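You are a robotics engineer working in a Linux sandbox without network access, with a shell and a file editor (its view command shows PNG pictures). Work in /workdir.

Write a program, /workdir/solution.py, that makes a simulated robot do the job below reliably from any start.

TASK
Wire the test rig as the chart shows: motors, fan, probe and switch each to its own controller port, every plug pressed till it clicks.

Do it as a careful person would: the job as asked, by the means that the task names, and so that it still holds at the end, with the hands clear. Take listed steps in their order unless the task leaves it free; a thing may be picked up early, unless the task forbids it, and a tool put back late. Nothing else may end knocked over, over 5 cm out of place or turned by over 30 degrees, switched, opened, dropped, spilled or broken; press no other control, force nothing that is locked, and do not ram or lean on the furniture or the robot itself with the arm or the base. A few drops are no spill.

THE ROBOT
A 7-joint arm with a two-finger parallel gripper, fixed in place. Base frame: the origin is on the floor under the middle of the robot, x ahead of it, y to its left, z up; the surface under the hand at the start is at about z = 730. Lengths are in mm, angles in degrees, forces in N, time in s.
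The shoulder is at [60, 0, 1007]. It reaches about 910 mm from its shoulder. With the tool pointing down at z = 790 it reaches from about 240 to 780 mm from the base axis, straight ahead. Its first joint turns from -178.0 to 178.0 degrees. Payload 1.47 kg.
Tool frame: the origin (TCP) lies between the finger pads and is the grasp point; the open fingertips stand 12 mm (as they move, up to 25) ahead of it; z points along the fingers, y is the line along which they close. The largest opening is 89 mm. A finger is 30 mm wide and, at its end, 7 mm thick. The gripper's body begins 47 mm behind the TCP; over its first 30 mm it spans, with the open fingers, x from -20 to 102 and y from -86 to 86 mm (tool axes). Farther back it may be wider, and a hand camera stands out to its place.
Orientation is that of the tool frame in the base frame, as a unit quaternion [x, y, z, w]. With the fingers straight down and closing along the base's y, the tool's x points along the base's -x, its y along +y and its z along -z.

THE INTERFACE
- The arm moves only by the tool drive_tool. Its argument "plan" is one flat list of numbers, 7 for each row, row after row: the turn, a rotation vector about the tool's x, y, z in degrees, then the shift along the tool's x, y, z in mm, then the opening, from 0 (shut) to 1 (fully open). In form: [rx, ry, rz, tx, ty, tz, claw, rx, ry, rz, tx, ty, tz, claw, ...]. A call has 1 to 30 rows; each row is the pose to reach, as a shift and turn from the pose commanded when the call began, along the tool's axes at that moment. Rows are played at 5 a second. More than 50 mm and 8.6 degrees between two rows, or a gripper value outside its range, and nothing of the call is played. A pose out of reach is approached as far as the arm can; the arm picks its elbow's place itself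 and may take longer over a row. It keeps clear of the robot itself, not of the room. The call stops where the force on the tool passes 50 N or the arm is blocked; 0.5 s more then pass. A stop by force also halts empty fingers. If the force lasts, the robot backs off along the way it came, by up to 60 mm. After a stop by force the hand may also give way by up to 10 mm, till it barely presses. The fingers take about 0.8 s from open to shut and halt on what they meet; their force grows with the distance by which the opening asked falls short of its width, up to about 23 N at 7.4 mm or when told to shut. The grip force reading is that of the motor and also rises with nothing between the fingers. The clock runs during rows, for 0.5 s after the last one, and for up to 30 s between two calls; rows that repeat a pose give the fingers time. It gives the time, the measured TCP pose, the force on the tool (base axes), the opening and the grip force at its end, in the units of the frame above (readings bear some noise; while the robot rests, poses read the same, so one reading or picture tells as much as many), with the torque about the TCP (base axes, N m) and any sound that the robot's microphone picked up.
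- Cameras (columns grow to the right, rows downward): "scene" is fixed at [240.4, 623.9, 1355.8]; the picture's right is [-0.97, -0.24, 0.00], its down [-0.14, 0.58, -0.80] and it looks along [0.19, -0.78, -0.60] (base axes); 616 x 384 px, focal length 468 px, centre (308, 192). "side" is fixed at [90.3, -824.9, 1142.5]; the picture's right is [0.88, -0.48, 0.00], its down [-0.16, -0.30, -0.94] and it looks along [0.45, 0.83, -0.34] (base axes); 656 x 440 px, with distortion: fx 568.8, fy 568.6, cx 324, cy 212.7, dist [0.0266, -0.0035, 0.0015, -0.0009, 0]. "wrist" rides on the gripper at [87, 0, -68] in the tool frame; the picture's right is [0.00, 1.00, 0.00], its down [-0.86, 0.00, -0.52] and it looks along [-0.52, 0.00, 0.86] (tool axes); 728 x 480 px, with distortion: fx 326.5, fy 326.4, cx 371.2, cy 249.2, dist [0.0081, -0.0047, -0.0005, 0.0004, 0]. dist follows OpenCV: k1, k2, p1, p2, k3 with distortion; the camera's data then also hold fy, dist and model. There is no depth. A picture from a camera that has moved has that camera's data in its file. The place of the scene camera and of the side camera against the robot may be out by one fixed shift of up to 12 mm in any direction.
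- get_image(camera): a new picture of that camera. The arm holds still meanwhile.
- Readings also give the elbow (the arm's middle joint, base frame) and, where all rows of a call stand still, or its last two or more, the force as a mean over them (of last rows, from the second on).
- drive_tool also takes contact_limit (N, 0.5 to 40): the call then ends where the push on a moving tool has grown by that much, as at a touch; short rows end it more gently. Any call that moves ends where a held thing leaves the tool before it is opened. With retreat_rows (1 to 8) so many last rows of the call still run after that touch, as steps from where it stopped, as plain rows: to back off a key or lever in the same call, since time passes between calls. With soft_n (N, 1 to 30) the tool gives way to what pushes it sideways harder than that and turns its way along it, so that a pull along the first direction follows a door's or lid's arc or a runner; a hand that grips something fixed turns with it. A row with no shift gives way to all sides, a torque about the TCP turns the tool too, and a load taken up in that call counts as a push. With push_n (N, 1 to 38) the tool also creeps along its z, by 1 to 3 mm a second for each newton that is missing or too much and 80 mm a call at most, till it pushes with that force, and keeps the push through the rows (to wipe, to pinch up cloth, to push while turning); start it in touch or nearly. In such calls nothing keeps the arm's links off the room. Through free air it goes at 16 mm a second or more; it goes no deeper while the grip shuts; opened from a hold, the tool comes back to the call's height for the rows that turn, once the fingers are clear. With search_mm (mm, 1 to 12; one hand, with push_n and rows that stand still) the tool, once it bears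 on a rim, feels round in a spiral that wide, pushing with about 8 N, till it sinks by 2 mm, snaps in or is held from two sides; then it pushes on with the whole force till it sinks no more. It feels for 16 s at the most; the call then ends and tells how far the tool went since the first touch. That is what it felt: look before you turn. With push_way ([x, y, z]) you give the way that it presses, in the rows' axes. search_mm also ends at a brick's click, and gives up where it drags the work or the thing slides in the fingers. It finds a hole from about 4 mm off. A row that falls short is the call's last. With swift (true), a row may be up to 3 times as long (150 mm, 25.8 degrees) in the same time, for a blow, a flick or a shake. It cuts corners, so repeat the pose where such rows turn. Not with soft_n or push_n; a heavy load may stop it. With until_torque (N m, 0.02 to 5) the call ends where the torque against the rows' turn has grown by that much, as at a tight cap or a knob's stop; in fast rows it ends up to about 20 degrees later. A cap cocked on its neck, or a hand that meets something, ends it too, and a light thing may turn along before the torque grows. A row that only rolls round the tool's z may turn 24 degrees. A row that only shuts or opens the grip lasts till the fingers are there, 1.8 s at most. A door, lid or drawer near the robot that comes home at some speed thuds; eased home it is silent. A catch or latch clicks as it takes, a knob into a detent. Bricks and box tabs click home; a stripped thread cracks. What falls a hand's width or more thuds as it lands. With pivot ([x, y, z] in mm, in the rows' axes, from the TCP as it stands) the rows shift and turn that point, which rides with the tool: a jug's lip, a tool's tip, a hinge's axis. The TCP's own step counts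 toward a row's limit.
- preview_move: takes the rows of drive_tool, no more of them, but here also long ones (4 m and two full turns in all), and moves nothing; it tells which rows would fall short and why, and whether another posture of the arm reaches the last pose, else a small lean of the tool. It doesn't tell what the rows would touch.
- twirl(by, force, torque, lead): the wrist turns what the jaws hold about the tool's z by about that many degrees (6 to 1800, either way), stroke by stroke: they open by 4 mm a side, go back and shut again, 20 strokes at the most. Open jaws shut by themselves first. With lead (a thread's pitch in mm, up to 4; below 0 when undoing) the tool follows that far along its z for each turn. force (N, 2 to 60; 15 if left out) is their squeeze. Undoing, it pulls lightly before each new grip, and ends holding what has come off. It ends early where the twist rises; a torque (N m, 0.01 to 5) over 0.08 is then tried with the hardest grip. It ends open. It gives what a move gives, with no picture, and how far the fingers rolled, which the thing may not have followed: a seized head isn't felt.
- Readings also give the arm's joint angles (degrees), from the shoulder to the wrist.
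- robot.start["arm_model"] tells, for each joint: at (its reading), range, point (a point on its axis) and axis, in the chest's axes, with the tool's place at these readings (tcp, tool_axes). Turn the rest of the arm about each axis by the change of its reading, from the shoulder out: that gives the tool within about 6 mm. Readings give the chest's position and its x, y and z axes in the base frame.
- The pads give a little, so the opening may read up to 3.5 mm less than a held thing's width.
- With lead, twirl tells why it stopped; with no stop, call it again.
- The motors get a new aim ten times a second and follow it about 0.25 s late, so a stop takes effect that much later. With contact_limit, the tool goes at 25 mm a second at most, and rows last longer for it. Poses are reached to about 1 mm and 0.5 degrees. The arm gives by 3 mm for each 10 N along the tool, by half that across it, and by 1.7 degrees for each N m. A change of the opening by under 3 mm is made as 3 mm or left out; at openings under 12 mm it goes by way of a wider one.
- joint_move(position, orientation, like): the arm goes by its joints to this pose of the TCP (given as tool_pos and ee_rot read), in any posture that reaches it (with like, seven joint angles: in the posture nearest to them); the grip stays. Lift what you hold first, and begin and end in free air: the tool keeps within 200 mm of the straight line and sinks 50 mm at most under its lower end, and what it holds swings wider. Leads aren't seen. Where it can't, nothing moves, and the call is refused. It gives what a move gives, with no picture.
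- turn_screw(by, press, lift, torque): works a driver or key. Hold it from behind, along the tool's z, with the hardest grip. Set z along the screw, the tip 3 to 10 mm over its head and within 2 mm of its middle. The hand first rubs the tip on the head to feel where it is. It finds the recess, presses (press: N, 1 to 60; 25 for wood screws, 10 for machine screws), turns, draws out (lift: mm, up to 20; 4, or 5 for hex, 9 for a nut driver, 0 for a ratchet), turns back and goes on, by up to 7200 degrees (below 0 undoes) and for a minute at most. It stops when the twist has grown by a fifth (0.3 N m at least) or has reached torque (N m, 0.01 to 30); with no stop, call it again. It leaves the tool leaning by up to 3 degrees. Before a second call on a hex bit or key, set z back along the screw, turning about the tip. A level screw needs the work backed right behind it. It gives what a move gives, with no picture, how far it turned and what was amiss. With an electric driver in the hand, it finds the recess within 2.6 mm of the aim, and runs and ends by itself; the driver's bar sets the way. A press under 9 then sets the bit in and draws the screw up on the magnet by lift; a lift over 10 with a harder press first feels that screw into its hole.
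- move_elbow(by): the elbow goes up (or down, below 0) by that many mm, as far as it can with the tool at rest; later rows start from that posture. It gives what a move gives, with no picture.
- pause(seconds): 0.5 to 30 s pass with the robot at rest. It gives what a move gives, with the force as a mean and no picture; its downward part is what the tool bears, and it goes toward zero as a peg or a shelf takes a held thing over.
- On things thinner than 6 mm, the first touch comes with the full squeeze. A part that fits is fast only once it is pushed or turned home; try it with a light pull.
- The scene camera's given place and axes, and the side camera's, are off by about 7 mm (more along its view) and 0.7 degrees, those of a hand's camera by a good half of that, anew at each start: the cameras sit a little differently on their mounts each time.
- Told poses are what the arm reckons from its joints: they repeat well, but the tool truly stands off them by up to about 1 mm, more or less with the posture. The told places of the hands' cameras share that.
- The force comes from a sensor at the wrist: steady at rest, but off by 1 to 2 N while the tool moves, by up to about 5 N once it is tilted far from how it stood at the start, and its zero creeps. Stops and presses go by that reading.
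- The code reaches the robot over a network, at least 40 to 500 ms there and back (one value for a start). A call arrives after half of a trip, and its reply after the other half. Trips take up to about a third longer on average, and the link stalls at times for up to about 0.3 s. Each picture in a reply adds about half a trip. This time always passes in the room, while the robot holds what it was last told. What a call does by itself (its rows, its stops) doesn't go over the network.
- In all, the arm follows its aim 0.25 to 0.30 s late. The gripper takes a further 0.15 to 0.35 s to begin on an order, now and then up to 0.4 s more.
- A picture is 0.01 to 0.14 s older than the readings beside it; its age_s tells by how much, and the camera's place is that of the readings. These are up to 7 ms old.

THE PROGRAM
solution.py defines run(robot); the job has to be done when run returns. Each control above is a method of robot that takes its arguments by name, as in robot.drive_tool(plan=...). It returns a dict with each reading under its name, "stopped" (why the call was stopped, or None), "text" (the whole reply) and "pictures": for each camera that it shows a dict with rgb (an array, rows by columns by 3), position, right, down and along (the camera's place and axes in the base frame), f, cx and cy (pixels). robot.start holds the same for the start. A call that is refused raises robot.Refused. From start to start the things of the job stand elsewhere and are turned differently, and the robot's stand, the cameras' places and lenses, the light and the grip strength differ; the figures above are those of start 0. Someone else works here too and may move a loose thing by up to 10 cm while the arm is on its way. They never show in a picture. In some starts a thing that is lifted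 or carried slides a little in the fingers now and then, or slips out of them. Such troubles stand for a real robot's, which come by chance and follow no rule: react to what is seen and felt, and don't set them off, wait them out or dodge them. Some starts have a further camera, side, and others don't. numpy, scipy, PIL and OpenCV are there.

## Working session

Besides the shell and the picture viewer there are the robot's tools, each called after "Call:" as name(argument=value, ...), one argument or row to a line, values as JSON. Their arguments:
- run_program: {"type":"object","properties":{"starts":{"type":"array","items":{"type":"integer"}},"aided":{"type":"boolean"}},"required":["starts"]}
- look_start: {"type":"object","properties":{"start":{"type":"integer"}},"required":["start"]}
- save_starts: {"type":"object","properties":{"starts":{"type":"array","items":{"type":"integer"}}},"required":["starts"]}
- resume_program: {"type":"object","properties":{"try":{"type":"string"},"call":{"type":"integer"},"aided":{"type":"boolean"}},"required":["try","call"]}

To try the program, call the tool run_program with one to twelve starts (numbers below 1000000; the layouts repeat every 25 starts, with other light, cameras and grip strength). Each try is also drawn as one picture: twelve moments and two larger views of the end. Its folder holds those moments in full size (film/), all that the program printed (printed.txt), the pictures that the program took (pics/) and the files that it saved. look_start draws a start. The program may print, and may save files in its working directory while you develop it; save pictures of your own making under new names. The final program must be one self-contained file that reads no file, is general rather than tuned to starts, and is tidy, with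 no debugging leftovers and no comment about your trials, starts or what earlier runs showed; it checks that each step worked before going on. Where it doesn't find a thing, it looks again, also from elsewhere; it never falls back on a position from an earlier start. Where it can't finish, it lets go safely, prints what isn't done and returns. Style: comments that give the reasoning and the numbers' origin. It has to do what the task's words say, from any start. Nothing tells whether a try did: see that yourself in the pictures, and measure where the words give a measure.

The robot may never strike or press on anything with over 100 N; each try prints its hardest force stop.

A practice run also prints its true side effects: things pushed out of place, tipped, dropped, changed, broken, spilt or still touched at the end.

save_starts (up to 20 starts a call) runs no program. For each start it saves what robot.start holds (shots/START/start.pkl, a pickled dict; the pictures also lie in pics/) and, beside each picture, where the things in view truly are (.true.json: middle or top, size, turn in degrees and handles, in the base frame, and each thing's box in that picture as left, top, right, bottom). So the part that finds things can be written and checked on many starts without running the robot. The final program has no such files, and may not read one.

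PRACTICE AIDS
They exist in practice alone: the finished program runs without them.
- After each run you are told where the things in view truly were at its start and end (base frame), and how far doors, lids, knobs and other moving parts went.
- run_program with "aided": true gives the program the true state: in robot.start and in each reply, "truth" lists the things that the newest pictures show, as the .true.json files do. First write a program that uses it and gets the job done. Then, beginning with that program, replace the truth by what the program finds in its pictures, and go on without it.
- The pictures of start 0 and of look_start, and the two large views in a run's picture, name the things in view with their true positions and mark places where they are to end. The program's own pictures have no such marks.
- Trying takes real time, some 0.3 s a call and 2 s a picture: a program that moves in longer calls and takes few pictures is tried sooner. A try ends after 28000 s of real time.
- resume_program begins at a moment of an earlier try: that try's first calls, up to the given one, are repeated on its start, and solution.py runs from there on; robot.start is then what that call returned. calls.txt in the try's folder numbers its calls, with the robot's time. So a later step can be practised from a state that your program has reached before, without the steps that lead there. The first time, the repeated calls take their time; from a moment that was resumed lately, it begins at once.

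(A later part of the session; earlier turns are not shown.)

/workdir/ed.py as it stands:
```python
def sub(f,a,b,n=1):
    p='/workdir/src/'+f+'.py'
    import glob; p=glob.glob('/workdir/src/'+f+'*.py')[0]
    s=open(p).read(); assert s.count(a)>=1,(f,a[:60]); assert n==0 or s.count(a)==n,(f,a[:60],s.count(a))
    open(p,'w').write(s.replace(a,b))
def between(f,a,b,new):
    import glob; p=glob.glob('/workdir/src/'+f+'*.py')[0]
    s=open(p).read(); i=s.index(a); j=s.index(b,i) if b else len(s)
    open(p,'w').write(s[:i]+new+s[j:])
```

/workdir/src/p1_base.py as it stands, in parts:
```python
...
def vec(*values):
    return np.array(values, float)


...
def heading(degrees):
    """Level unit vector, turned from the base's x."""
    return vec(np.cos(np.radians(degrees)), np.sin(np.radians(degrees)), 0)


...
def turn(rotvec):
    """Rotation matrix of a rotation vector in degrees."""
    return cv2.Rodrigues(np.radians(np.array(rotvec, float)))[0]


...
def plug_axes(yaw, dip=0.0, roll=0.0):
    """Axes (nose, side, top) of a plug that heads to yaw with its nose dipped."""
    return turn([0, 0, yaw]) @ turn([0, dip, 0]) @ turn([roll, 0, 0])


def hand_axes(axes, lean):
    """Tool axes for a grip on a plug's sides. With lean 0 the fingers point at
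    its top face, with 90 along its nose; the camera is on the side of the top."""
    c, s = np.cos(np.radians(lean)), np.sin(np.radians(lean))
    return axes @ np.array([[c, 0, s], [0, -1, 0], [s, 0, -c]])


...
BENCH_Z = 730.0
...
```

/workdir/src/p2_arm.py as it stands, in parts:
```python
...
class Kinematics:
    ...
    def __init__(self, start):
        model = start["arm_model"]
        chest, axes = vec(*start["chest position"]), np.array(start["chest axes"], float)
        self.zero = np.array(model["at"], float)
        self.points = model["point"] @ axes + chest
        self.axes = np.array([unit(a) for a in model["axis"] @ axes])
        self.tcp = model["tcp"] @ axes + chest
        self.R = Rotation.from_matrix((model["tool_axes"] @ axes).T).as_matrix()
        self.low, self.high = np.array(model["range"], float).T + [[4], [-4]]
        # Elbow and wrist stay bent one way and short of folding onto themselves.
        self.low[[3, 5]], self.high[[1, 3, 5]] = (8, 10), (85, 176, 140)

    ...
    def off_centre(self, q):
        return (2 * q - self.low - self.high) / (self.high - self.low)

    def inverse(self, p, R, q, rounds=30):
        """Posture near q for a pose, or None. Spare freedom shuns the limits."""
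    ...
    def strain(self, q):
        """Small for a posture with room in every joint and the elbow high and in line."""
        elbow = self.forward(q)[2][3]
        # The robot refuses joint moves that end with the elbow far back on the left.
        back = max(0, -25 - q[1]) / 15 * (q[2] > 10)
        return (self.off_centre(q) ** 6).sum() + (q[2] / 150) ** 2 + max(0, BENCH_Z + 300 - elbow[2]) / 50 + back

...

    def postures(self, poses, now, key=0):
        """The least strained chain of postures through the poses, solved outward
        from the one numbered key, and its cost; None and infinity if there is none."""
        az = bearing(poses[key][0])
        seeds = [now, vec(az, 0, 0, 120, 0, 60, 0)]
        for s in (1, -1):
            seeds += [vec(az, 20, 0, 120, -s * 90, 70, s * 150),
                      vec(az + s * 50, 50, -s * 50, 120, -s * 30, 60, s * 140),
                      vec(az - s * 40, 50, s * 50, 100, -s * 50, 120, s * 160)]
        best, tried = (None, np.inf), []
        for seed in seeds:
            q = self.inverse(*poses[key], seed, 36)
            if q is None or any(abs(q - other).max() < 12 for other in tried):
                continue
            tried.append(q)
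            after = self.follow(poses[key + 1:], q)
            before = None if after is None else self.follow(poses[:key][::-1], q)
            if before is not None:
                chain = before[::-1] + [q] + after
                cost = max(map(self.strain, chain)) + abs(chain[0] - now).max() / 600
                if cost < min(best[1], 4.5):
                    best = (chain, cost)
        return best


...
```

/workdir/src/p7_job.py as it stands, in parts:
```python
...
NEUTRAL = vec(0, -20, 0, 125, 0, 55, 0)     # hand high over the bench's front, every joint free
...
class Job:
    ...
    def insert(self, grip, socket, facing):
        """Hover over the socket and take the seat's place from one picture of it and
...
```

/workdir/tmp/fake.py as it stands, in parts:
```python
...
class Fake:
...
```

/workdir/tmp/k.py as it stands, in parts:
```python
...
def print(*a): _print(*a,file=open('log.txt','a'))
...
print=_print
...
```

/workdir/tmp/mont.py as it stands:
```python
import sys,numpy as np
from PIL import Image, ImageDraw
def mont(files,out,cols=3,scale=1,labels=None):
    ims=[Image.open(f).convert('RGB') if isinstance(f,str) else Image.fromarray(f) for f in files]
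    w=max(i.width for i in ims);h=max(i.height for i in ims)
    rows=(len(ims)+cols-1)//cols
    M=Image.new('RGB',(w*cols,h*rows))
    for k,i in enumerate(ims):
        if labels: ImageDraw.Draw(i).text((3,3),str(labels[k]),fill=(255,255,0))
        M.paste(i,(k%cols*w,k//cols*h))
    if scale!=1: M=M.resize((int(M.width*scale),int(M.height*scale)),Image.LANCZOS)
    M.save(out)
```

```bash
cd /workdir && sed -n 290,560p src/p7_job.py; cat src/dev.py build.py ed.py
```

```text
        pinch = pinch_at(found)
        arm.grip(pinch.opening)
        arm.move(pinch.p + 18 * UP, pinch.R, step=6, contact_limit=6, hold=1)
        arm.move(pinch.p - UP, pinch.R, step=2, contact_limit=3)
        arm.grip(0)
        log("  pinched along", pinch.along, "op", pinch.opening, "high %.1f" % (arm.p - pinch.p)[2], "width", arm.opening)  #dev
        if not holding(arm) or arm.opening > 19:
            raise Awkward(f"the fingers missed the {plug.colour} plug")
        *way, far, place = self.lay_poses(found, pinch, spot, anchor)[2:]
        for pose, posture in zip(way, chain[2:]):
            self.lead(pose, posture)
        if anchor:
            # The leads keep their bends and spring back into them, unless pulled straight.
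            arm.move(*far, step=3, contact_limit=2.5)
            log("  pulled", round(np.hypot(*(arm.p - self.rig.world(anchor))[:2]) - pinch.along), arm.force)  #dev
        if not holding(arm):
            raise Trouble(f"the {plug.colour} plug slipped from the fingers")
        arm.move(place[0] + 25 * UP, place[1], step=12, contact_limit=6)
        arm.move(place[0] + UP, place[1], step=3, contact_limit=3)
        arm.grip(GRASP_OPENING)
        arm.shift(110 * UP, step=20)
        return spot

    def draw_off(self, plug):
        """No finger fits between the plug and a wall: the shut fingers press on it and draw it away."""
        arm, boxes = self.arm, self.boxes(plug)
        top = plug.middle + (BODY_WIDTH if plug.on_side else BODY_HEIGHT) / 2 * UP
        for side, flip, offset in product((90, -90), (0, 180), (11, 15)):
            away, R = heading(plug.yaw + side), hand_axes(plug_axes(plug.yaw + side + flip), 0)
            p = top + offset * away + TIPS * UP
            if all(clearance(self.rig, p + way * away, R, boxes, 0, 1.5) > 0 for way in (0, 12, 25)):
                chain = self.kinematics.postures([(p + 110 * UP, R), (p, R)], arm.q)[0]
                if chain:
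                    log("DRAW", plug, self.rig.local(plug.middle), side, offset)  #dev
                    arm.grip(0)
                    self.travel(chain[0])
                    if arm.move(p + 12 * UP, R, step=15, contact_limit=6):
                        arm.move(p - 4 * UP, R, step=2, contact_limit=3)
                        arm.shift(25 * away, step=3, push_n=4)
                    self.rise(p[2] + 110)
                    self.plugs = self.others(plug)
                    return plug.moved(20 * away)
        raise Trouble(f"the fingers cannot get at the {plug.colour} plug")

    # ------------------------------------------------------------ plugging in

    def pick(self, plug, socket, posture):
        """Grip the plug so that it can go into the socket."""
        arm, (least, best, most) = self.arm, heel_range(socket)
        plug = self.approach(plug, posture, lambda found: pick_pose(self.rig, found, best), 18)
        p, R = pick_pose(self.rig, plug, best)
        high = lift_of(self.rig, plug) if lift_of(self.rig, plug) > 1.5 and abs(plug.dip) > 6 else 0
        for _ in range(5):
            if arm.p[2] > p[2] + 8:
                arm.move(p + 6 * UP, R, step=5, contact_limit=6)
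            arm.move(p - 4 * UP, R, step=1.5, contact_limit=3)
            ground = arm.p[2]
            if ground > p[2] + 1.5:
                raise Awkward(f"something lies under the fingers beside the {plug.colour} plug")
            arm.shift((HEEL_GAP + high) * UP)
            arm.grip(0)
            # A plug that its cable tilts is gripped higher and then bedded flat on the ground.
            free = arm.force[2]
            for _ in range(4):
                if high and arm.p[2] > ground + HEEL_GAP and arm.force[2] < free + 6:
                    arm.shift(-1.5 * UP, hold=1)
            on_side = arm.opening < (BODY_WIDTH + BODY_HEIGHT) / 2
            grip = Grip(best, on_side, max(HEEL_GAP, arm.p[2] - ground) if high else HEEL_GAP)
            log("  grip early %.1f high %.1f gap %.1f open %.1f" % (ground - p[2], high, grip.gap, arm.opening))  #dev
            if abs(arm.opening - grip.width) < 0.8:
                grip = grip.measured(self.view(), 12)
                if grip is None:
                    raise Awkward(f"the {plug.colour} plug does not show between the fingers")
                if least < grip.behind < most:
                    return grip
                p = vec(*arm.p[:2], p[2]) + (grip.behind - best) * heading(plug.yaw)
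            elif BODY_HEIGHT < arm.opening < 18.5 and high < 4:
                high = max(3, high + 1)     # the pads have caught it by two edges
            else:
                raise Awkward(f"the fingers did not shut on the {plug.colour} plug's sides")
            arm.grip(BODY_WIDTH + 10)
            arm.move(p + 2 * UP, R, step=4, hold=1)
        raise Awkward(f"got no good grip on the {plug.colour} plug")

    def insert(self, grip, socket, facing):
        """Hover over the socket and take the seat's place from one picture of it and
        the plug, so that the arm's and the camera's errors cancel. True if the plug clicked."""
        arm = self.arm
        p, R = grip.seat_pose(self.rig, socket, facing)
        arm.move(p + 45 * UP, R, step=12, contact_limit=8)
        arm.move(p + (NOSE_LENGTH + 7) * UP, R, step=5, contact_limit=8)
        view = self.view()
        grip = grip.measured(view, 6) or grip
        if arm.p[2] > p[2] + NOSE_LENGTH + 15 or grip.behind < heel_range(socket)[0] - 1.5:
            return False        # the way is blocked, or the plug has slid back between the fingers
        p, R = grip.seat_pose(self.rig, socket, facing)
        return Insertion(arm, p + rig_offset(view, self.rig), R).run()

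    def plug_in(self, plug, socket, posture):
        arm = self.arm
        grip = self.pick(plug, socket, posture)
        pick = (arm.p, arm.R)
        ways = [(facing, self.kinematics.follow(poses, arm.q)) for facing, poses in self.carries(pick, grip, socket)]
        ways = [way for way in ways if way[1]]
        if not ways:
            raise Awkward(f"the {plug.colour} plug cannot reach its socket in this grip")
        facing, chain = min(ways, key=lambda way: max(map(self.kinematics.strain, way[1])) + abs(way[1][-1] - arm.q).max() / 200)
        arm.shift(45 * UP, step=12)
        for posture in chain[1:-1]:
            arm.swing(posture)
        if arm.opening < 8:
            raise Trouble(f"the {plug.colour} plug slipped from the fingers")
        if not self.insert(grip, socket, facing):
            self.rise(self.kinematics.forward(chain[-2])[0][2])
            if arm.opening > 8:
                for posture in chain[-2::-1]:
                    arm.swing(posture)
                arm.move(pick[0] + UP, pick[1], step=5, contact_limit=4)
            raise Awkward(f"the {plug.colour} plug did not go in")
        log("SEATED", socket, facing)  #dev
        self.filled.append(socket)
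        self.stale = True
        arm.grip(grip.width + 10)
        self.rise(BENCH_Z + 250)

    def rise(self, height):
        """Up out of the cables, gently: a plug pulls out at 10 N. Where the hand has
        hooked one, it slips out from under it, first away from the camera's side."""
        arm = self.arm
        away = bearing(-arm.R[:, 0])
        for k in range(8):
            if arm.p[2] > height - 5 or arm.move(vec(*arm.p[:2], height), step=10, contact_limit=5):
                return
            log("HOOKED", arm.p, arm.force)  #dev
            arm.shift(-5 * UP)
            arm.shift(30 * heading(away + (0, 90, -90, -90, 90, 180, 180, 0)[k]), step=10, contact_limit=5)

    def let_go(self):
        """Set down whatever the fingers hold, and get clear."""
        arm = self.arm
        if holding(arm):
            gap = clearance(self.rig, arm.p, arm.R, obstacles(self.rig, self.filled), arm.opening)
            if gap > 8:
                arm.shift((4 - gap) * UP, step=10, contact_limit=3)
        if arm.claw == 0:
            arm.grip(arm.opening + 9)
        self.rise(BENCH_Z + (250 if self.rig.local(arm.p)[0] > -60 else 130))

    # ------------------------------------------------------------ lead by lead

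    def connect(self, socket, choose, anchor):
        """Put one of the plugs that choose offers into the socket. anchor is the socket
        that holds the lead's other end, or None."""
        plug, failed, misses, self.spots = None, [], 0, []

        def failures(plug):
            return sum(np.linalg.norm(plug.p - p) < 15 for p in failed)

        for _ in range(ATTEMPTS):
            if self.arm.time > 2300: break  #dev
            try:
                if plug is None:
                    if self.stale:
                        self.overview(misses)
                    plug = min(choose(misses), key=lambda plug: (failures(plug), self.route(plug, socket) is None), default=None)
                    if plug is None:
                        raise Trouble("a plug was not seen")
                plug = self.inspect(plug)
                posture = None if failures(plug) else self.route(plug, socket)
                if posture is not None:
                    log("PICK", plug, self.rig.local(plug.middle), socket)  #dev
                    return self.plug_in(plug, socket, posture)
                plug = self.lay_out(plug, socket, anchor, 0.7 * max(0, failures(plug) - 1) + 0.3 * (failures(plug) > 0))
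            except Trouble as trouble:
                log("TROUBLE", trouble)  #dev
                failed += [plug.p] if plug else []
                # An awkward plug is still about where it was; after anything else, look afresh.
                if not isinstance(trouble, Awkward) or failures(plug) > 3:
                    misses += plug is None or failures(plug) > 1
                    plug, self.stale = None, True
                self.let_go()
        raise Trouble("a plug could not be brought home")

    def loose(self, colour):
        return [plug for plug in self.plugs if plug.colour == colour]

    def ends_in(self, name):
        return sum(socket in self.filled for socket in WIRING[name][1:])

    def black_leads(self):
        """The pairs of loose black plugs that share a cable, and the plugs left over."""
        pairs, odd = [], self.loose("black")
        for partner in (lambda plug: other_end(plug, odd, self.black, self.rig), lambda plug: twin_of(plug, odd)):
            for plug in list(odd):
                other = plug in odd and partner(plug)
                if other:
                    pairs.append([plug, other])
                    odd = [left for left in odd if left not in (plug, other)]
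        return pairs, odd

    def on_rig(self, plugs):
        return any(self.rig.support(plug.middle) > BENCH_Z for plug in plugs)

    def wire(self, name):
        colour, port, socket = WIRING[name]
        # Leads of this colour, besides this one, that lie loose.
        alike = sum(WIRING[other][0] == colour and not self.ends_in(other) for other in WIRING if other != name)

        def first_end(misses):
            plugs = self.loose(colour)
            if alike:
                pairs, odd = self.black_leads()
                pairs += [odd] if odd and len(pairs) == alike else []
                # The leads in front go before the coiled ones beside the rig, which need the room.
                plugs = min(pairs, default=[], key=lambda pair: (
                    not self.on_rig(pair), self.rig.local(pair[0].p)[0] > -80, self.rig.local(pair[0].p)[1]))
            self.rest = [plug for plug in self.loose(colour) if plug not in plugs]
            # The end farther from the port goes first, so the other one is dragged least.
            return sorted(plugs, key=lambda plug: -np.linalg.norm(plug.p - self.rig.world(port)))

        def second_end(misses):
            """The plugs of the other black leads are those that have not moved, or that pair up."""
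            plugs = [plug for plug in self.loose(colour) if not (alike and is_among(plug, self.rest))]
            if len(self.loose(colour)) - len(plugs) < 2 * alike:
                pairs, odd = self.black_leads()
                plugs = [plug for plug in plugs if plug in odd and (len(pairs) == alike or misses)]
            return plugs

        if not self.ends_in(name):
            self.connect(port, first_end, None)
        anchor, free = (port, socket) if port in self.filled else (socket, port)
        self.connect(free, second_end, anchor)

    def work(self):
        """Wire lead after lead, and give each that fails a second turn."""
        turns = dict.fromkeys(ORDER, 0)
        while True:
            if self.stale:
                self.overview(misses=int(self.arm.sounds.count("pop") > self.pops))
            # With two black leads half wired, their loose ends could not be told apart.
            begun = [WIRING[name][0] for name in ORDER if self.ends_in(name) == 1]
            due = [name for name in ORDER if turns[name] < 2 and self.ends_in(name) == (WIRING[name][0] in begun)]
            if not due:
                return
            # A lead that has been dragged onto the rig is in the others' way.
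            name = min(due, key=lambda name: (turns[name], -self.ends_in(name), not self.on_rig(self.loose(WIRING[name][0]))))
            turns[name] += 1
            log("WIRE", name, round(self.arm.time))  #dev
            try:
                self.wire(name)
            except Trouble as trouble:
                print(f"{name}: {trouble}.")


def run(robot):
    job = Job(robot)
    try:
        job.survey()
        job.work()
        job.travel(NEUTRAL)
    except Trouble as trouble:
        print(f"Stopped: {trouble}.")
    for name in ORDER:
        if job.ends_in(name) < 2:
            print(f"Not wired: {name}.")
    print(len(job.filled), "".join(s[0] for s in job.arm.sounds), "loose", len(job.plugs))  #dev


import pickle, time
np.set_printoptions(suppress=True, linewidth=220, precision=1)
_SHOTS = [0]
def log(*a):
    print(*a, file=open('log.txt', 'a'))
def keep(shot, reply):
    _SHOTS[0] += 1
    shot['n'] = _SHOTS[0]
    pickle.dump({**shot, 'truth': reply.get('truth')}, open('v%03d.pkl' % _SHOTS[0], 'wb'))
    log('PIC', _SHOTS[0])
import sys,re,glob
# usage: build.py final | build.py [extra.py ...]
parts=sorted(glob.glob('/workdir/src/p[0-9]*.py'))
src=[open(p).read() for p in parts]
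if sys.argv[1:]==['final']:
    s=''.join(l for l in ''.join(src).splitlines(True) if not l.rstrip().endswith('#dev'))
else:
    s=src[0]+open('/workdir/src/dev.py').read()+''.join(src[1:])+''.join('\n\n'+open(f).read() for f in sys.argv[1:])
open('/workdir/solution.py','w').write(s)
compile(s,'solution.py','exec');print(len(s.splitlines()),'lines')
def sub(f,a,b,n=1):
    p='/workdir/src/'+f+'.py'
    import glob; p=glob.glob('/workdir/src/'+f+'*.py')[0]
    s=open(p).read(); assert s.count(a)>=1,(f,a[:60]); assert n==0 or s.count(a)==n,(f,a[:60],s.count(a))
    open(p,'w').write(s.replace(a,b))
def between(f,a,b,new):
    import glob; p=glob.glob('/workdir/src/'+f+'*.py')[0]
    s=open(p).read(); i=s.index(a); j=s.index(b,i) if b else len(s)
    open(p,'w').write(s[:i]+new+s[j:])
```

```bash
cd /workdir && cat src/p3_rig.py; cat tmp/cases.py tmp/t25.py tmp/fake.py ev.py
```

```text
# ---------------------------------------------------------------- pictures

class View:
    """A picture with its camera, corrected by the calibrated mount error."""

    def __init__(self, picture, mount=np.zeros(6), gain=np.ones(3)):
        self.picture = picture
        self.rgb = picture["rgb"].astype(np.float32) * gain.astype(np.float32)
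        # Only white is light in all three channels; the log cancels shadows.
        self.light = np.log(self.rgb.min(2) + 20)
        self.slopes = [gaussian_filter(self.rgb.min(2), 0.8, order=order) for order in ((0, 1), (1, 0))]
        self.f = vec(picture["f"], picture.get("fy", picture["f"]))
        self.centre = vec(picture["cx"], picture["cy"])
        self.dist = np.array(picture.get("dist", np.zeros(5)), float)
        told = np.c_[picture["right"], picture["down"], picture["along"]]
        self.told = Rotation.from_matrix(told).as_matrix()
        self.set_mount(mount)

    def set_mount(self, mount):
        self.position = self.picture["position"] + self.told @ mount[:3]
        self.R = self.told @ turn(mount[3:])

    def project(self, points):
        q = (points - self.position) @ self.R
        depth = np.maximum(q[..., 2], 1.0)
        # The lens model only holds near the picture, so far points are clipped.
        x, y = np.clip(q[..., 0] / depth, -2, 2), np.clip(q[..., 1] / depth, -2, 2)
        k1, k2, p1, p2, k3 = self.dist
        r2 = x * x + y * y
        k = 1 + r2 * (k1 + r2 * (k2 + r2 * k3))
        xd = x * k + 2 * p1 * x * y + p2 * (r2 + 2 * x * x)
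        yd = y * k + p1 * (r2 + 2 * y * y) + 2 * p2 * x * y
        return np.stack([xd, yd], -1) * self.f + self.centre

    def ray(self, pixel):
        K = np.array([[self.f[0], 0, self.centre[0]], [0, self.f[1], self.centre[1]], [0, 0, 1]])
        x, y = cv2.undistortPoints(np.array(pixel, float).reshape(1, 1, 2), K, self.dist).ravel()
        return unit(self.R @ vec(x, y, 1))

    def at_height(self, pixel, z):
        ray = self.ray(pixel)
        return self.position + ray * (z - self.position[2]) / ray[2]

    def clear(self, uv, margin=6):
        """Pixels inside the picture that the fingers do not hide. Their outline
        was read off pictures; the linkage flares out from row 385 on."""
        u, v = uv[..., 0], uv[..., 1]
        h, w = self.rgb.shape[:2]
        opening = self.picture["opening"]
        aside = abs(u - self.project(self.picture["tcp"])[0])
        fingers = (v > 272) & (aside > 1.15 * opening - 4) & (aside < 62 + 1.3 * (opening + np.maximum(0, v - 385)))
        return (u > margin) & (u < w - margin) & (v > margin) & (v < h - margin) & ~fingers

    def plan(self, image, xs, ys, z):
        """The image as a plan of the level z: rows follow xs, columns ys."""
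        # The map is smooth, so every eighth cell is projected and the rest interpolated.
        X, Y = np.meshgrid(*(c[0] + (c[1] - c[0]) * np.arange(-0.5 - 4, len(c) + 12, 8) for c in (xs, ys)), indexing="ij")
        uv = self.project(np.stack([X, Y, np.full(X.shape, z)], -1)).astype(np.float32)
        uv = cv2.resize(uv, None, fx=8, fy=8)[8:8 + len(xs), 8:8 + len(ys)]
        plan = cv2.remap(image, uv[..., 0], uv[..., 1], cv2.INTER_LINEAR, borderMode=cv2.BORDER_REPLICATE)
        return plan, self.clear(uv, 1)

    def edges(self, points, lighter, face, reach, slide=0):
        """Where edges on a face with that normal lie in the picture, within reach
        pixels: which were found, their pixels and their normals. The whole pattern
        may first slide, so that no single edge locks onto lettering."""
        uv = self.project(points)
        tangent = self.project(points + 0.1 * np.cross(face, lighter)) - uv
        normal = tangent[:, ::-1] * [1, -1] / (np.linalg.norm(tangent, axis=1)[:, None] + 1e-9)
        normal *= np.sign(((self.project(points + 0.1 * lighter) - uv) * normal).sum(1))[:, None]
        index = np.flatnonzero(self.clear(uv, 4 + slide) & ((points - self.position) @ self.R[:, 2] > 30))
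        uv, normal = uv[index], normal[index]

        def slope(at):
            return sample(self.slopes[0], at) * normal[:, 0] + sample(self.slopes[1], at) * normal[:, 1]

        shifts = np.mgrid[-slide:slide + 1, -slide:slide + 1].reshape(2, -1).T
        uv = uv + shifts[slope(uv + shifts[:, None]).sum(1).argmax()]
        steps = np.arange(-reach - 0.5, reach + 0.51, 0.25)
        profile = slope(uv + steps[:, None, None] * normal)
        peak, place = profile.max(0), profile.argmax(0)
        # A parabola through the peak and its neighbours a pixel to either side.
        before, at, after = (slope(uv + (steps[place] + k)[:, None] * normal) for k in (-1, 0, 1))
        offset = steps[place] + np.clip((after - before) / (2 * np.maximum(2 * at - before - after, 1e-6)), -0.5, 0.5)
        good = (place > 0) & (place < len(steps) - 1) & (peak > 5)
        return index[good], (uv + offset[:, None] * normal)[good], normal[good]


def sample(image, uv):
    shape = uv.shape[:-1] + image.shape[2:]
    if not uv.size:
        return np.zeros(shape)
    flat = np.asarray(uv, np.float32).reshape(-1, uv.shape[-2] if uv.ndim > 2 else 1, 2)
    return cv2.remap(image, flat, None, cv2.INTER_LINEAR, borderMode=cv2.BORDER_REPLICATE).reshape(shape)


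def robust_fit(errors, x, scale, rounds):
    """Gauss-Newton steps in which errors well over scale count for little. The last
    len(x) errors are the prior's, which always count."""
    for _ in range(rounds):
        error = errors(x)
        J = np.array([errors(x + 0.01 * step) - error for step in np.eye(len(x))]).T / 0.01
        for k in range(4):
            left = error + J @ change if k else error
            weight = 1 / (1 + (left / max(scale, np.median(abs(left)))) ** 2)
            weight[-len(x):] = 1
            change = -np.linalg.solve(J.T @ (J * weight[:, None]), J.T @ (error * weight))
        x = x + change
    return x


# ---------------------------------------------------------------- the rig

def rig_marks():
    """Level rectangles on the rig: x, y, z, length in x and in y, and +1 where
    they are lighter than their surroundings (labels, rims), -1 for mouths."""
    marks = []
    for colour, port, socket in WIRING.values():
        mouth = NOSE_WIDTH[colour] + 1
        marks += [(-22, port[1], CONTROLLER_TOP + 0.2, 10.3, 29.2, 1),
                  (79, socket[1], PLATE_TOP + 0.1, 20.3, 48.3, 1),
                  (0, port[1], port[2] - 0.2, 16.1, 18.2, 1),
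                  (0, port[1], port[2] + 0.2, 7, mouth, -1),
                  (socket[0], socket[1], socket[2] + 0.2, 7, mouth, -1)]
    return np.array(marks)


def rig_edges():
    """Points on the marks' edges, with the direction to the lighter side."""
    points, lighter = [], []
    for x, y, z, lx, ly, sign in rig_marks():
        for out, length, half in ((vec(1, 0, 0), ly, lx / 2), (vec(0, 1, 0), lx, ly / 2)):
            for t in np.linspace(-0.35, 0.35, max(3, int(length / 3))):
                for side in (-1, 1):
                    points.append(vec(x, y, z) + side * half * out + t * length * out[[1, 0, 2]])
                    lighter.append(-sign * side * out)
    return np.array(points), np.array(lighter)


EDGE_POINTS, EDGE_LIGHTER = rig_edges()


class Rig:
    """The rig's place: x, y, z of its origin and its yaw."""

    def __init__(self, x, y, z, yaw):
        self.origin, self.yaw = vec(x, y, z), yaw
        self.R = turn([0, 0, self.yaw])

    def world(self, points):
        return np.asarray(points, float) @ self.R.T + self.origin

    def local(self, points):
        return (points - self.origin) @ self.R

    def support(self, points):
        """Height of the bench, plate or controller under these points."""
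        x, y, _ = np.moveaxis(self.local(points), -1, 0)
        return BENCH_Z + np.select([(abs(x + 7) < 26) & (abs(y) < 100), (abs(x - 65) < 115) & (abs(y) < 172)],
                                   [CONTROLLER_TOP, PLATE_TOP])

    def plan_axes(self):
        """Base x and y of a plan with 1 mm cells that takes in the leads' reach."""
        return self.origin[0] + np.arange(-340, 360.0), self.origin[1] + np.arange(-520, 440.0)


def find_rig(view):
    """Coarse place of the rig, or None. The purple controller with its white
    marks is matched together with the row of device labels, since the chart
    shows a purple bar too."""
    r, g, b = np.moveaxis(view.rgb + 8, 2, 0)
    purple = np.clip(((b - g) / b - 0.1) * 3, 0, 1) * (r > 0.9 * g)
    xs, ys = np.arange(150, 950, 2.0), np.arange(-550, 550, 2.0)
    top, seen = view.plan(purple.astype(np.float32), xs, ys, BENCH_Z + CONTROLLER_TOP)
    low, _ = view.plan(view.light, xs, ys, BENCH_Z + PLATE_TOP)
    # A trace of texture keeps blank areas from correlating with anything.
    noise = np.random.default_rng(0).normal(0, 0.05, top.shape).astype(np.float32)
    top, low = top * seen + noise, low + noise
    grid = np.stack(np.meshgrid(np.arange(-44, 45, 2.0), np.arange(-180, 181, 2.0), indexing="ij"), -1)
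    best = (0.8, None)      # two correlations; a true match sums to over 1.1
    for yaw in np.arange(-20, 20.1, 2):
        q = grid @ turn([0, 0, yaw])[:2, :2]
        box = (abs(q[..., 0] + 7) < 26) & (abs(q[..., 1]) < 101)
        labels = np.zeros_like(box)
        for x, y, z, lx, ly, sign in rig_marks():
            on_plate = z < PLATE_TOP + 1
            inside = (abs(q[..., 0] - (0 if on_plate else x)) < lx / 2) & (abs(q[..., 1] - y) < ly / 2)
            if on_plate:
                labels |= inside
            elif x <= 0:
                box &= ~inside
        a = cv2.matchTemplate(top, box.astype(np.float32), cv2.TM_CCOEFF_NORMED)
        b = cv2.matchTemplate(low, labels.astype(np.float32), cv2.TM_CCOEFF_NORMED)
        shift = np.round(79 / 2 * heading(yaw)[:2]).astype(int)
        score = a + np.roll(cv2.dilate(b, np.ones((3, 3))), -shift, (0, 1))
        i, j = np.unravel_index(score.argmax(), score.shape)
        if score[i, j] > best[0]:
            best = (score[i, j], Rig(xs[i] + 44, ys[j] + 180, BENCH_Z, yaw))
    return best[1]


def measure_edges(view, rig, slide):
    return view.edges(rig.world(EDGE_POINTS), EDGE_LIGHTER @ rig.R.T, UP, 2.5, slide)


def edge_errors(view, rig, edges):
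    index, uv, normal = edges
    return ((view.project(rig.world(EDGE_POINTS[index])) - uv) * normal).sum(1)


def calibrate(views, rig):
    """Fit the rig's place on the bench and the camera's mount error to views from
    different sides. Returns both and the median edge error in pixels."""
    start = np.r_[rig.origin[:2], rig.yaw, np.zeros(6)]
    # Weak priors: the mount is told to about 4 mm and 0.4 degrees.
    spread = vec(50, 50, 10, 4, 4, 4, 0.5, 0.5, 0.5)
    x = start.copy()
    for slide in (12, 6, 1):
        found = [measure_edges(view, Rig(*x[:2], BENCH_Z, x[2]), slide) for view in views]

        def errors(x):
            for view in views:
                view.set_mount(x[3:])
            return np.concatenate([edge_errors(view, Rig(*x[:2], BENCH_Z, x[2]), edges)
                                   for view, edges in zip(views, found)] + [(x - start) / spread])

        x = least_squares(errors, x, loss="soft_l1", f_scale=0.3, max_nfev=20).x
        error = errors(x)
    return Rig(*x[:2], BENCH_Z, x[2]), x[3:], np.median(abs(error)) if len(error) > 150 * len(views) else np.inf


def rig_offset(view, rig):
    """How far off the rig seems from this posture: the arm's own error there."""
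    x = np.zeros(3)
    for slide in (4, 0):
        found = measure_edges(view, Rig(*rig.origin + x, rig.yaw), slide)
        x = least_squares(lambda x: np.r_[edge_errors(view, Rig(*rig.origin + x, rig.yaw), found), x / 1.5],
                          x, loss="cauchy", f_scale=0.4, max_nfev=15).x
    met = (abs(edge_errors(view, Rig(*rig.origin + x, rig.yaw), found)) < 0.6).sum()
    log("   rig offset", x.round(2).tolist(), met, len(found[0]))  #dev
    return x if met > 50 and np.linalg.norm(x) < 4 else np.zeros(3)


def mouth_shows(view, rig, socket):
    """Whether the socket is seen empty: dark all over its middle, and white before and behind."""
    uv = view.project(rig.world(socket + np.array([[(x, y, 0) for y in (-2, 0, 2)] for x in (-1.5, 0, 1.5, -5.8, 5.8)])))
    light = sample(view.light, uv)
    return view.clear(uv).all() and light[3:].min() - light[:3].max() > 0.5


def white_balance(view, rig):
    """Channel gains that make the device labels neutral."""
    points = np.array([(79 + dx, socket[1] + dy, PLATE_TOP) for _, _, socket in WIRING.values()
                       for dx in range(-8, 9, 2) for dy in range(-22, 23, 2)])
    uv = view.project(rig.world(points))
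    uv = uv[view.clear(uv)]
    rgb = np.stack([sample(view.rgb[..., c], uv) for c in range(3)], 1)
    white = np.median(rgb[rgb.sum(1) >= np.percentile(rgb.sum(1), 60)], 0)
    return white.mean() / white
from t25 import *
P=re.compile(r'<(\w+) \[(.*?)\] y(\S+) d(\S+) r(\S+) s\S+>')
def parse(l):
    m=P.search(l); return Plug(m[1],np.array(m[2].split(),float),plug_axes(int(m[3]),int(m[4]),int(m[5]))).slid(8)
def cases(run,starts):
    """every inspected plug with the state at the time"""
    out=[]
    for s in starts:
        L=open(f'/workdir/runs/{run:03d}_start{s}/log.txt').read().splitlines(); seen=[]; filled=[]; name=None; last=0; t=0
        for i,l in enumerate(L):
            if l.startswith('   t'): t=int(l.split()[0][1:]) if l[4].isdigit() else t
            if l.startswith('PIC '): pic=int(l[4:])
            if l.startswith('WIRE'): name=' '.join(l.split()[1:3])
            if l.startswith('SEATED'): filled=filled+[eval(l[7:l.index(')')+1])]
            if l.startswith('SEEN'):
                seen=[]; k=i+1; last=pic; n=12 if l.split()[1]!='0' else 5
                while k<len(L) and L[k].startswith('  plug'): seen.append(parse(L[k])); k+=1
            if l.startswith('  INSPECT'):
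                plug=parse(l); _,port,dev=WIRING[name]
                socket,anchor=(dev,port) if port in filled else (port,dev if dev in filled else None)
                if not any(c['s']==s and c['socket']==socket and np.linalg.norm(c['plug'].p-plug.p)<8 for c in out):
                    out.append(dict(s=s,t=t,plug=plug,seen=[o for o in seen if np.linalg.norm(o.p-plug.p)>15],filled=filled,socket=socket,anchor=anchor,next=L[i+1].split()[0],last=last,n=n,run=run))
    return out
def job_of(c,maps=False):
    j=Job(Fake(c['s']%25)); j.rig,j.mount,j.gain=cal(c['run'],c['s']); j.filled=list(c['filled']); j.plugs=c['seen']; j.arm.q=NEUTRAL.copy()
    if maps:
        f=f"/workdir/tmp/maps_{c['run']}_{c['s']}_{c['last']}.pkl"
        if not os.path.exists(f):
            V=[View(shot(c['run'],c['s'],k),j.mount,j.gain) for k in range(c['last']-c['n']+1,c['last']+1)]; pickle.dump([m.astype(np.float16) for m in bench_maps(V,j.rig)],open(f,'wb'))
        j.black,j.room=(m.astype(np.float32) for m in pickle.load(open(f,'rb')))
    return j
from dv import *
from fake import Fake
from multiprocessing import Pool
def calib6(run,s):
    V=[View(shot(run,s,k)) for k in range(1,7)]; rig,m,e=calibrate(V,calibrate(V[:1],find_rig(V[0]))[0]); return rig,m,white_balance(V[0],rig)
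def _c(a):
    r,m,g=calib6(*a); return np.r_[r.origin,r.yaw],m,g
def cal(run,s):
    f=f'/workdir/tmp/cal_{run}_{s}.pkl'
    if not os.path.exists(f): pickle.dump(_c((run,s)),open(f,'wb'))
    r,m,g=pickle.load(open(f,'rb')); return Rig(*r),m,g
def overviews(run,s):
    L=open(f'/workdir/runs/{run:03d}_start{s}/log.txt').read().splitlines(); out=[];last=0;filled=[];first=0
    for l in L:
        if l.startswith('PIC '): last=int(l.split()[1])
        if l.startswith('SEATED'): filled=filled+[eval(l[7:l.index(')')+1])]
        if l.startswith('SEEN'): out.append((last,filled,l[5:]))
    return out
def job_for(run,s,last,n=5):
    filled=[o[1] for o in overviews(run,s) if o[0]==last][0]
    j=Job(Fake(s%25)); j.rig,j.mount,j.gain=cal(run,s); j.filled=list(filled)
    V=[View(shot(run,s,k),j.mount,j.gain) for k in range(last-n+1,last+1)]
    xs,ys=j.rig.plan_axes()
    j.plugs=find_plugs(V,j.rig,filled,xs[:-110],ys,740,False); j.black,j.room=bench_maps(V,j.rig); j.arm.q=NEUTRAL.copy(); j.V=V; return j
if __name__=='__main__':
    for s,last,colour,name in ((14,52,'yellow','end switch'),(14,205,'red','cooling fan')):
        j=job_for(21,s,last); print(j.rig.origin)
        _,anchor,socket=WIRING[name]
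        plug=j.loose(colour)[0]; print(plug,j.rig.local(plug.middle))
        op=j.pinches(plug,0); print(len(op))
        j.spots=[]
        sp=list(j.free_spots(plug,socket,anchor)); print('spots',len(sp),[(j.rig.local(p.middle)[:2].round(),round(p.yaw)) for p in sp[:8]])
        g=Grip(heel_range(socket)[1],False); seat=g.seat_pose(j.rig,socket,180)
        print('clear',clearance(j.rig,*seat,obstacles(j.rig,j.filled),g.width), j.kinematics.postures([seat],NEUTRAL))
from dv import *
class Fake:
    class Refused(Exception): pass
    def __init__(s,n): s.start=pickle.load(open(f'/workdir/shots/{n}/start.pkl','rb'))
def job_for(run,s,last,C):
    j=Job(Fake(s%25)); j.rig,j.mount,j.gain=C[s]
    V=[View(shot(run,s,n),j.mount,j.gain) for n in range(last-4,last+1)]
    j.plugs=find_plugs(V,j.rig); j.black,j.room=bench_maps(V,j.rig); j.arm.q=NEUTRAL.copy(); return j
import sys,re
run,s=sys.argv[1:3]; lo,hi=(map(int,sys.argv[3:5]) if len(sys.argv)>3 else (0,9999))
t=pic=0; out=[]; filled=0
for l in open(f'runs/{int(run):03d}_start{s}/log.txt'):
    l=l.rstrip()
    m=re.match(r'   t(\d+) ',l)
    if m:
        t=int(m[1])
        if "pop" in l and lo<=t<=hi: out.append((t,pic,'POP'))
        if "force" in l and lo<=t<=hi and re.search(r'passed|over 50|50 N',l): out.append((t,pic,'FORCE STOP'))
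        continue
    if l.startswith('PIC '): pic=int(l[4:]); continue
    if not lo<=t<=hi: continue
    l=re.sub(r'<(\w\w\w)\w* \[.*?\] (.*?) s[\d.]+>',r'\1 \2',l)
    l=re.sub(r'(\d)\.\d*',r'\1',l) if l.startswith(('LAY','PICK','DRAW')) else l
    l=re.sub(r' +',' ',l).replace('[ ','[').replace(' ]',']').replace('d-0','d0').replace('r-0','r0').replace(' d0','').replace(' r0','').replace(' along 0 op 30','')
    if l.startswith('SEEN'):
        _,k,seen,n=(l.split(' ')+[''])[:4]
        if len(seen)+int(n or 0)==12: continue
    if l.startswith('SEATED'): l='OK'
    if l.startswith('WIRE'):
        if t>2300: continue
        l=l.split()[1].upper()
    elif l.startswith(' pinched'):
        w=float(l.split()[-1])
        if 13.3<w<14.7: continue
        l='w%.1f'%w
    elif not re.match(r' ?(LAY|PICK|OK|TROUBLE|DRAW|HOOKED|WIPE|SEEN|insertion False)',l): continue
    l=re.sub(r' \((\d+), -?\d+, \d+\)',lambda m:' port' if m[1]=='0' else ' dev',l)
    l=l[:100].replace('TROUBLE','!!').replace(' plug','').replace('the ','')
    if out and out[-1][2].startswith(l) and l!='OK': out[-1]=(*out[-1][:2],out[-1][2]+'+'); continue
    out.append((t,pic,l))
print(' | '.join(l if l=='OK' or l.isupper() and l!='POP' else f'{t} p{p} {l}' for t,p,l in out))
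```

```bash
cd /workdir && cp -r src src_v3 && cat tmp/dv.py && cat > tmp/e1.py <<'EOF'
import sys; sys.path.insert(0,'/workdir')
from ed import *
sub('p2','''        # Elbow and wrist stay bent one way and short of folding onto themselves.
''','''        # Elbow and wrist stay bent one way, and short of where the robot stops to spare itself.
''')
between('p2','''        # The robot refuses joint moves that end''','''    def postures(''','''        # The robot refuses joint moves that end with the elbow far back on the left,
        # or far out to one side.
        back = max(0, -25 - q[1]) / 15 * (q[2] > 10) + max(0, abs(q[0]) - 85) / 10 * (q[1] > 30)
        return (self.off_centre(q) ** 6).sum() + (q[2] / 150) ** 2 + max(0, BENCH_Z + 300 - elbow[2]) / 50 + back

    def follow(self, poses, q):
        """The unbroken chain of postures that leads on from q through the poses, or None."""
        chain = [q]
        for pose in poses:
            chain.append(self.inverse(*pose, chain[-1], 20))
            if chain[-1] is None:
                return None
        # Where a pose needs quite another posture, the change begins at the poses before it.
        for k in range(len(poses) - 1, 0, -1):
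            if abs(chain[k + 1] - chain[k]).max() > 45:
                eased = self.inverse(*poses[k - 1], (chain[k - 1] + 2 * chain[k + 1]) / 3, 12)
                chain[k] = chain[k] if eased is None else eased
        return chain[1:] if abs(np.diff(chain, axis=0)).max(initial=0) < 75 else None

''')
EOF
python tmp/e1.py && python build.py && cd tmp && cat > t40.py <<'EOF'
from t25 import *
j=Job(Fake(0)); K=j.kinematics
for az in (0,-40):
  for r in (240,260,280,300,320,340):
    row=[]
    for W in (0,300,320,340):
        p=vec(*(r*heading(az))[:2],755); t=np.degrees(np.arcsin(np.clip((W-r)/290,0,1)))
        cs=[K.postures([(p,turn(t*heading(az+90))@hand_axes(plug_axes(y),0))],NEUTRAL)[1] for y in range(0,360,60)]
        row.append('%2.0f: '%t+' '.join('%.1f'%c for c in cs))
    print(az,r,' | '.join(row))
EOF
time python t40.py
```

```text
import glob,pickle,time,sys,os
exec(''.join(open(p).read() for p in sorted(glob.glob('/workdir/src/p[0-9]*.py'))))
from mont import *
np.set_printoptions(suppress=True,linewidth=200,precision=1)
def log(*a): pass
def shot(run,start,n): return pickle.load(open(f'/workdir/runs/{run:03d}_start{start}/v{n:03d}.pkl','rb'))
def calib(run,s):
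    V=[View(shot(run,s,k)) for k in range(1,6)]; rig,m,e=calibrate(V,calibrate(V[:1],find_rig(V[0]))[0]); return rig,m,white_balance(V[0],rig)
1651 lines
0 240  0: inf inf inf inf inf inf | 12: 1.1 1.1 1.3 1.5 1.3 1.2 | 16: 0.9 0.9 1.1 1.4 1.1 0.9 | 20: 0.7 0.7 0.9 1.3 0.9 0.7
0 260  0: 1.5 1.5 1.5 1.8 2.5 1.6 |  8: 1.1 1.1 1.3 1.5 1.3 1.2 | 12: 0.9 1.0 1.1 1.3 1.1 1.0 | 16: 0.7 0.7 0.9 1.3 0.9 0.7
0 280  0: 1.3 1.2 1.3 1.5 2.0 1.4 |  4: 1.1 1.1 1.3 1.4 1.3 1.2 |  8: 1.0 1.0 1.1 1.3 1.1 1.0 | 12: 0.7 0.8 1.0 1.2 1.0 0.8
0 300  0: 1.1 1.1 1.4 1.4 1.4 1.2 |  0: 1.1 1.1 1.4 1.4 1.4 1.2 |  4: 1.0 1.0 1.2 1.3 1.2 1.1 |  8: 0.8 0.8 1.0 1.2 1.0 0.8
0 320  0: 0.9 1.0 1.4 1.3 1.4 1.1 |  0: 0.9 1.0 1.4 1.3 1.4 1.1 |  0: 0.9 1.0 1.4 1.3 1.4 1.1 |  4: 0.9 0.9 1.1 1.2 1.1 0.9
0 340  0: 0.9 0.9 1.3 1.2 1.3 1.0 |  0: 0.9 0.9 1.3 1.2 1.3 1.0 |  0: 0.9 0.9 1.3 1.2 1.3 1.0 |  0: 0.9 0.9 1.3 1.2 1.3 1.0
-40 240  0: 1.7 1.7 1.9 inf 1.8 1.7 | 12: 1.0 1.0 1.2 1.3 1.0 1.0 | 16: 0.7 0.9 1.1 1.1 0.8 0.7 | 20: 0.6 0.7 1.1 1.0 0.6 0.6
-40 260  0: 1.3 1.3 1.5 2.2 1.4 1.3 |  8: 1.0 1.1 1.2 1.3 1.1 1.0 | 12: 0.8 0.9 1.1 1.1 0.8 0.8 | 16: 0.6 0.7 1.0 1.0 0.6 0.6
-40 280  0: 1.1 1.2 1.3 1.6 1.3 1.1 |  4: 1.0 1.1 1.2 1.4 1.1 1.0 |  8: 0.8 0.9 1.1 1.2 0.9 0.8 | 12: 0.6 0.8 1.0 1.0 0.7 0.6
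-40 300  0: 1.0 1.2 1.1 1.5 1.1 1.0 |  0: 1.0 1.2 1.1 1.5 1.1 1.0 |  4: 0.9 1.0 1.1 1.2 1.0 0.9 |  8: 0.7 0.8 1.0 1.0 0.7 0.7
-40 320  0: 0.9 1.2 1.1 1.4 1.1 0.9 |  0: 0.9 1.2 1.1 1.4 1.1 0.9 |  0: 0.9 1.2 1.1 1.4 1.1 0.9 |  4: 0.7 0.9 1.0 1.1 0.8 0.7
-40 340  0: 0.8 1.1 1.0 1.3 1.0 0.8 |  0: 0.8 1.1 1.0 1.3 1.0 0.8 |  0: 0.8 1.1 1.0 1.3 1.0 0.8 |  0: 0.8 1.1 1.0 1.3 1.0 0.8
real	0m56.554s
user	0m56.157s
sys	0m0.128s
```

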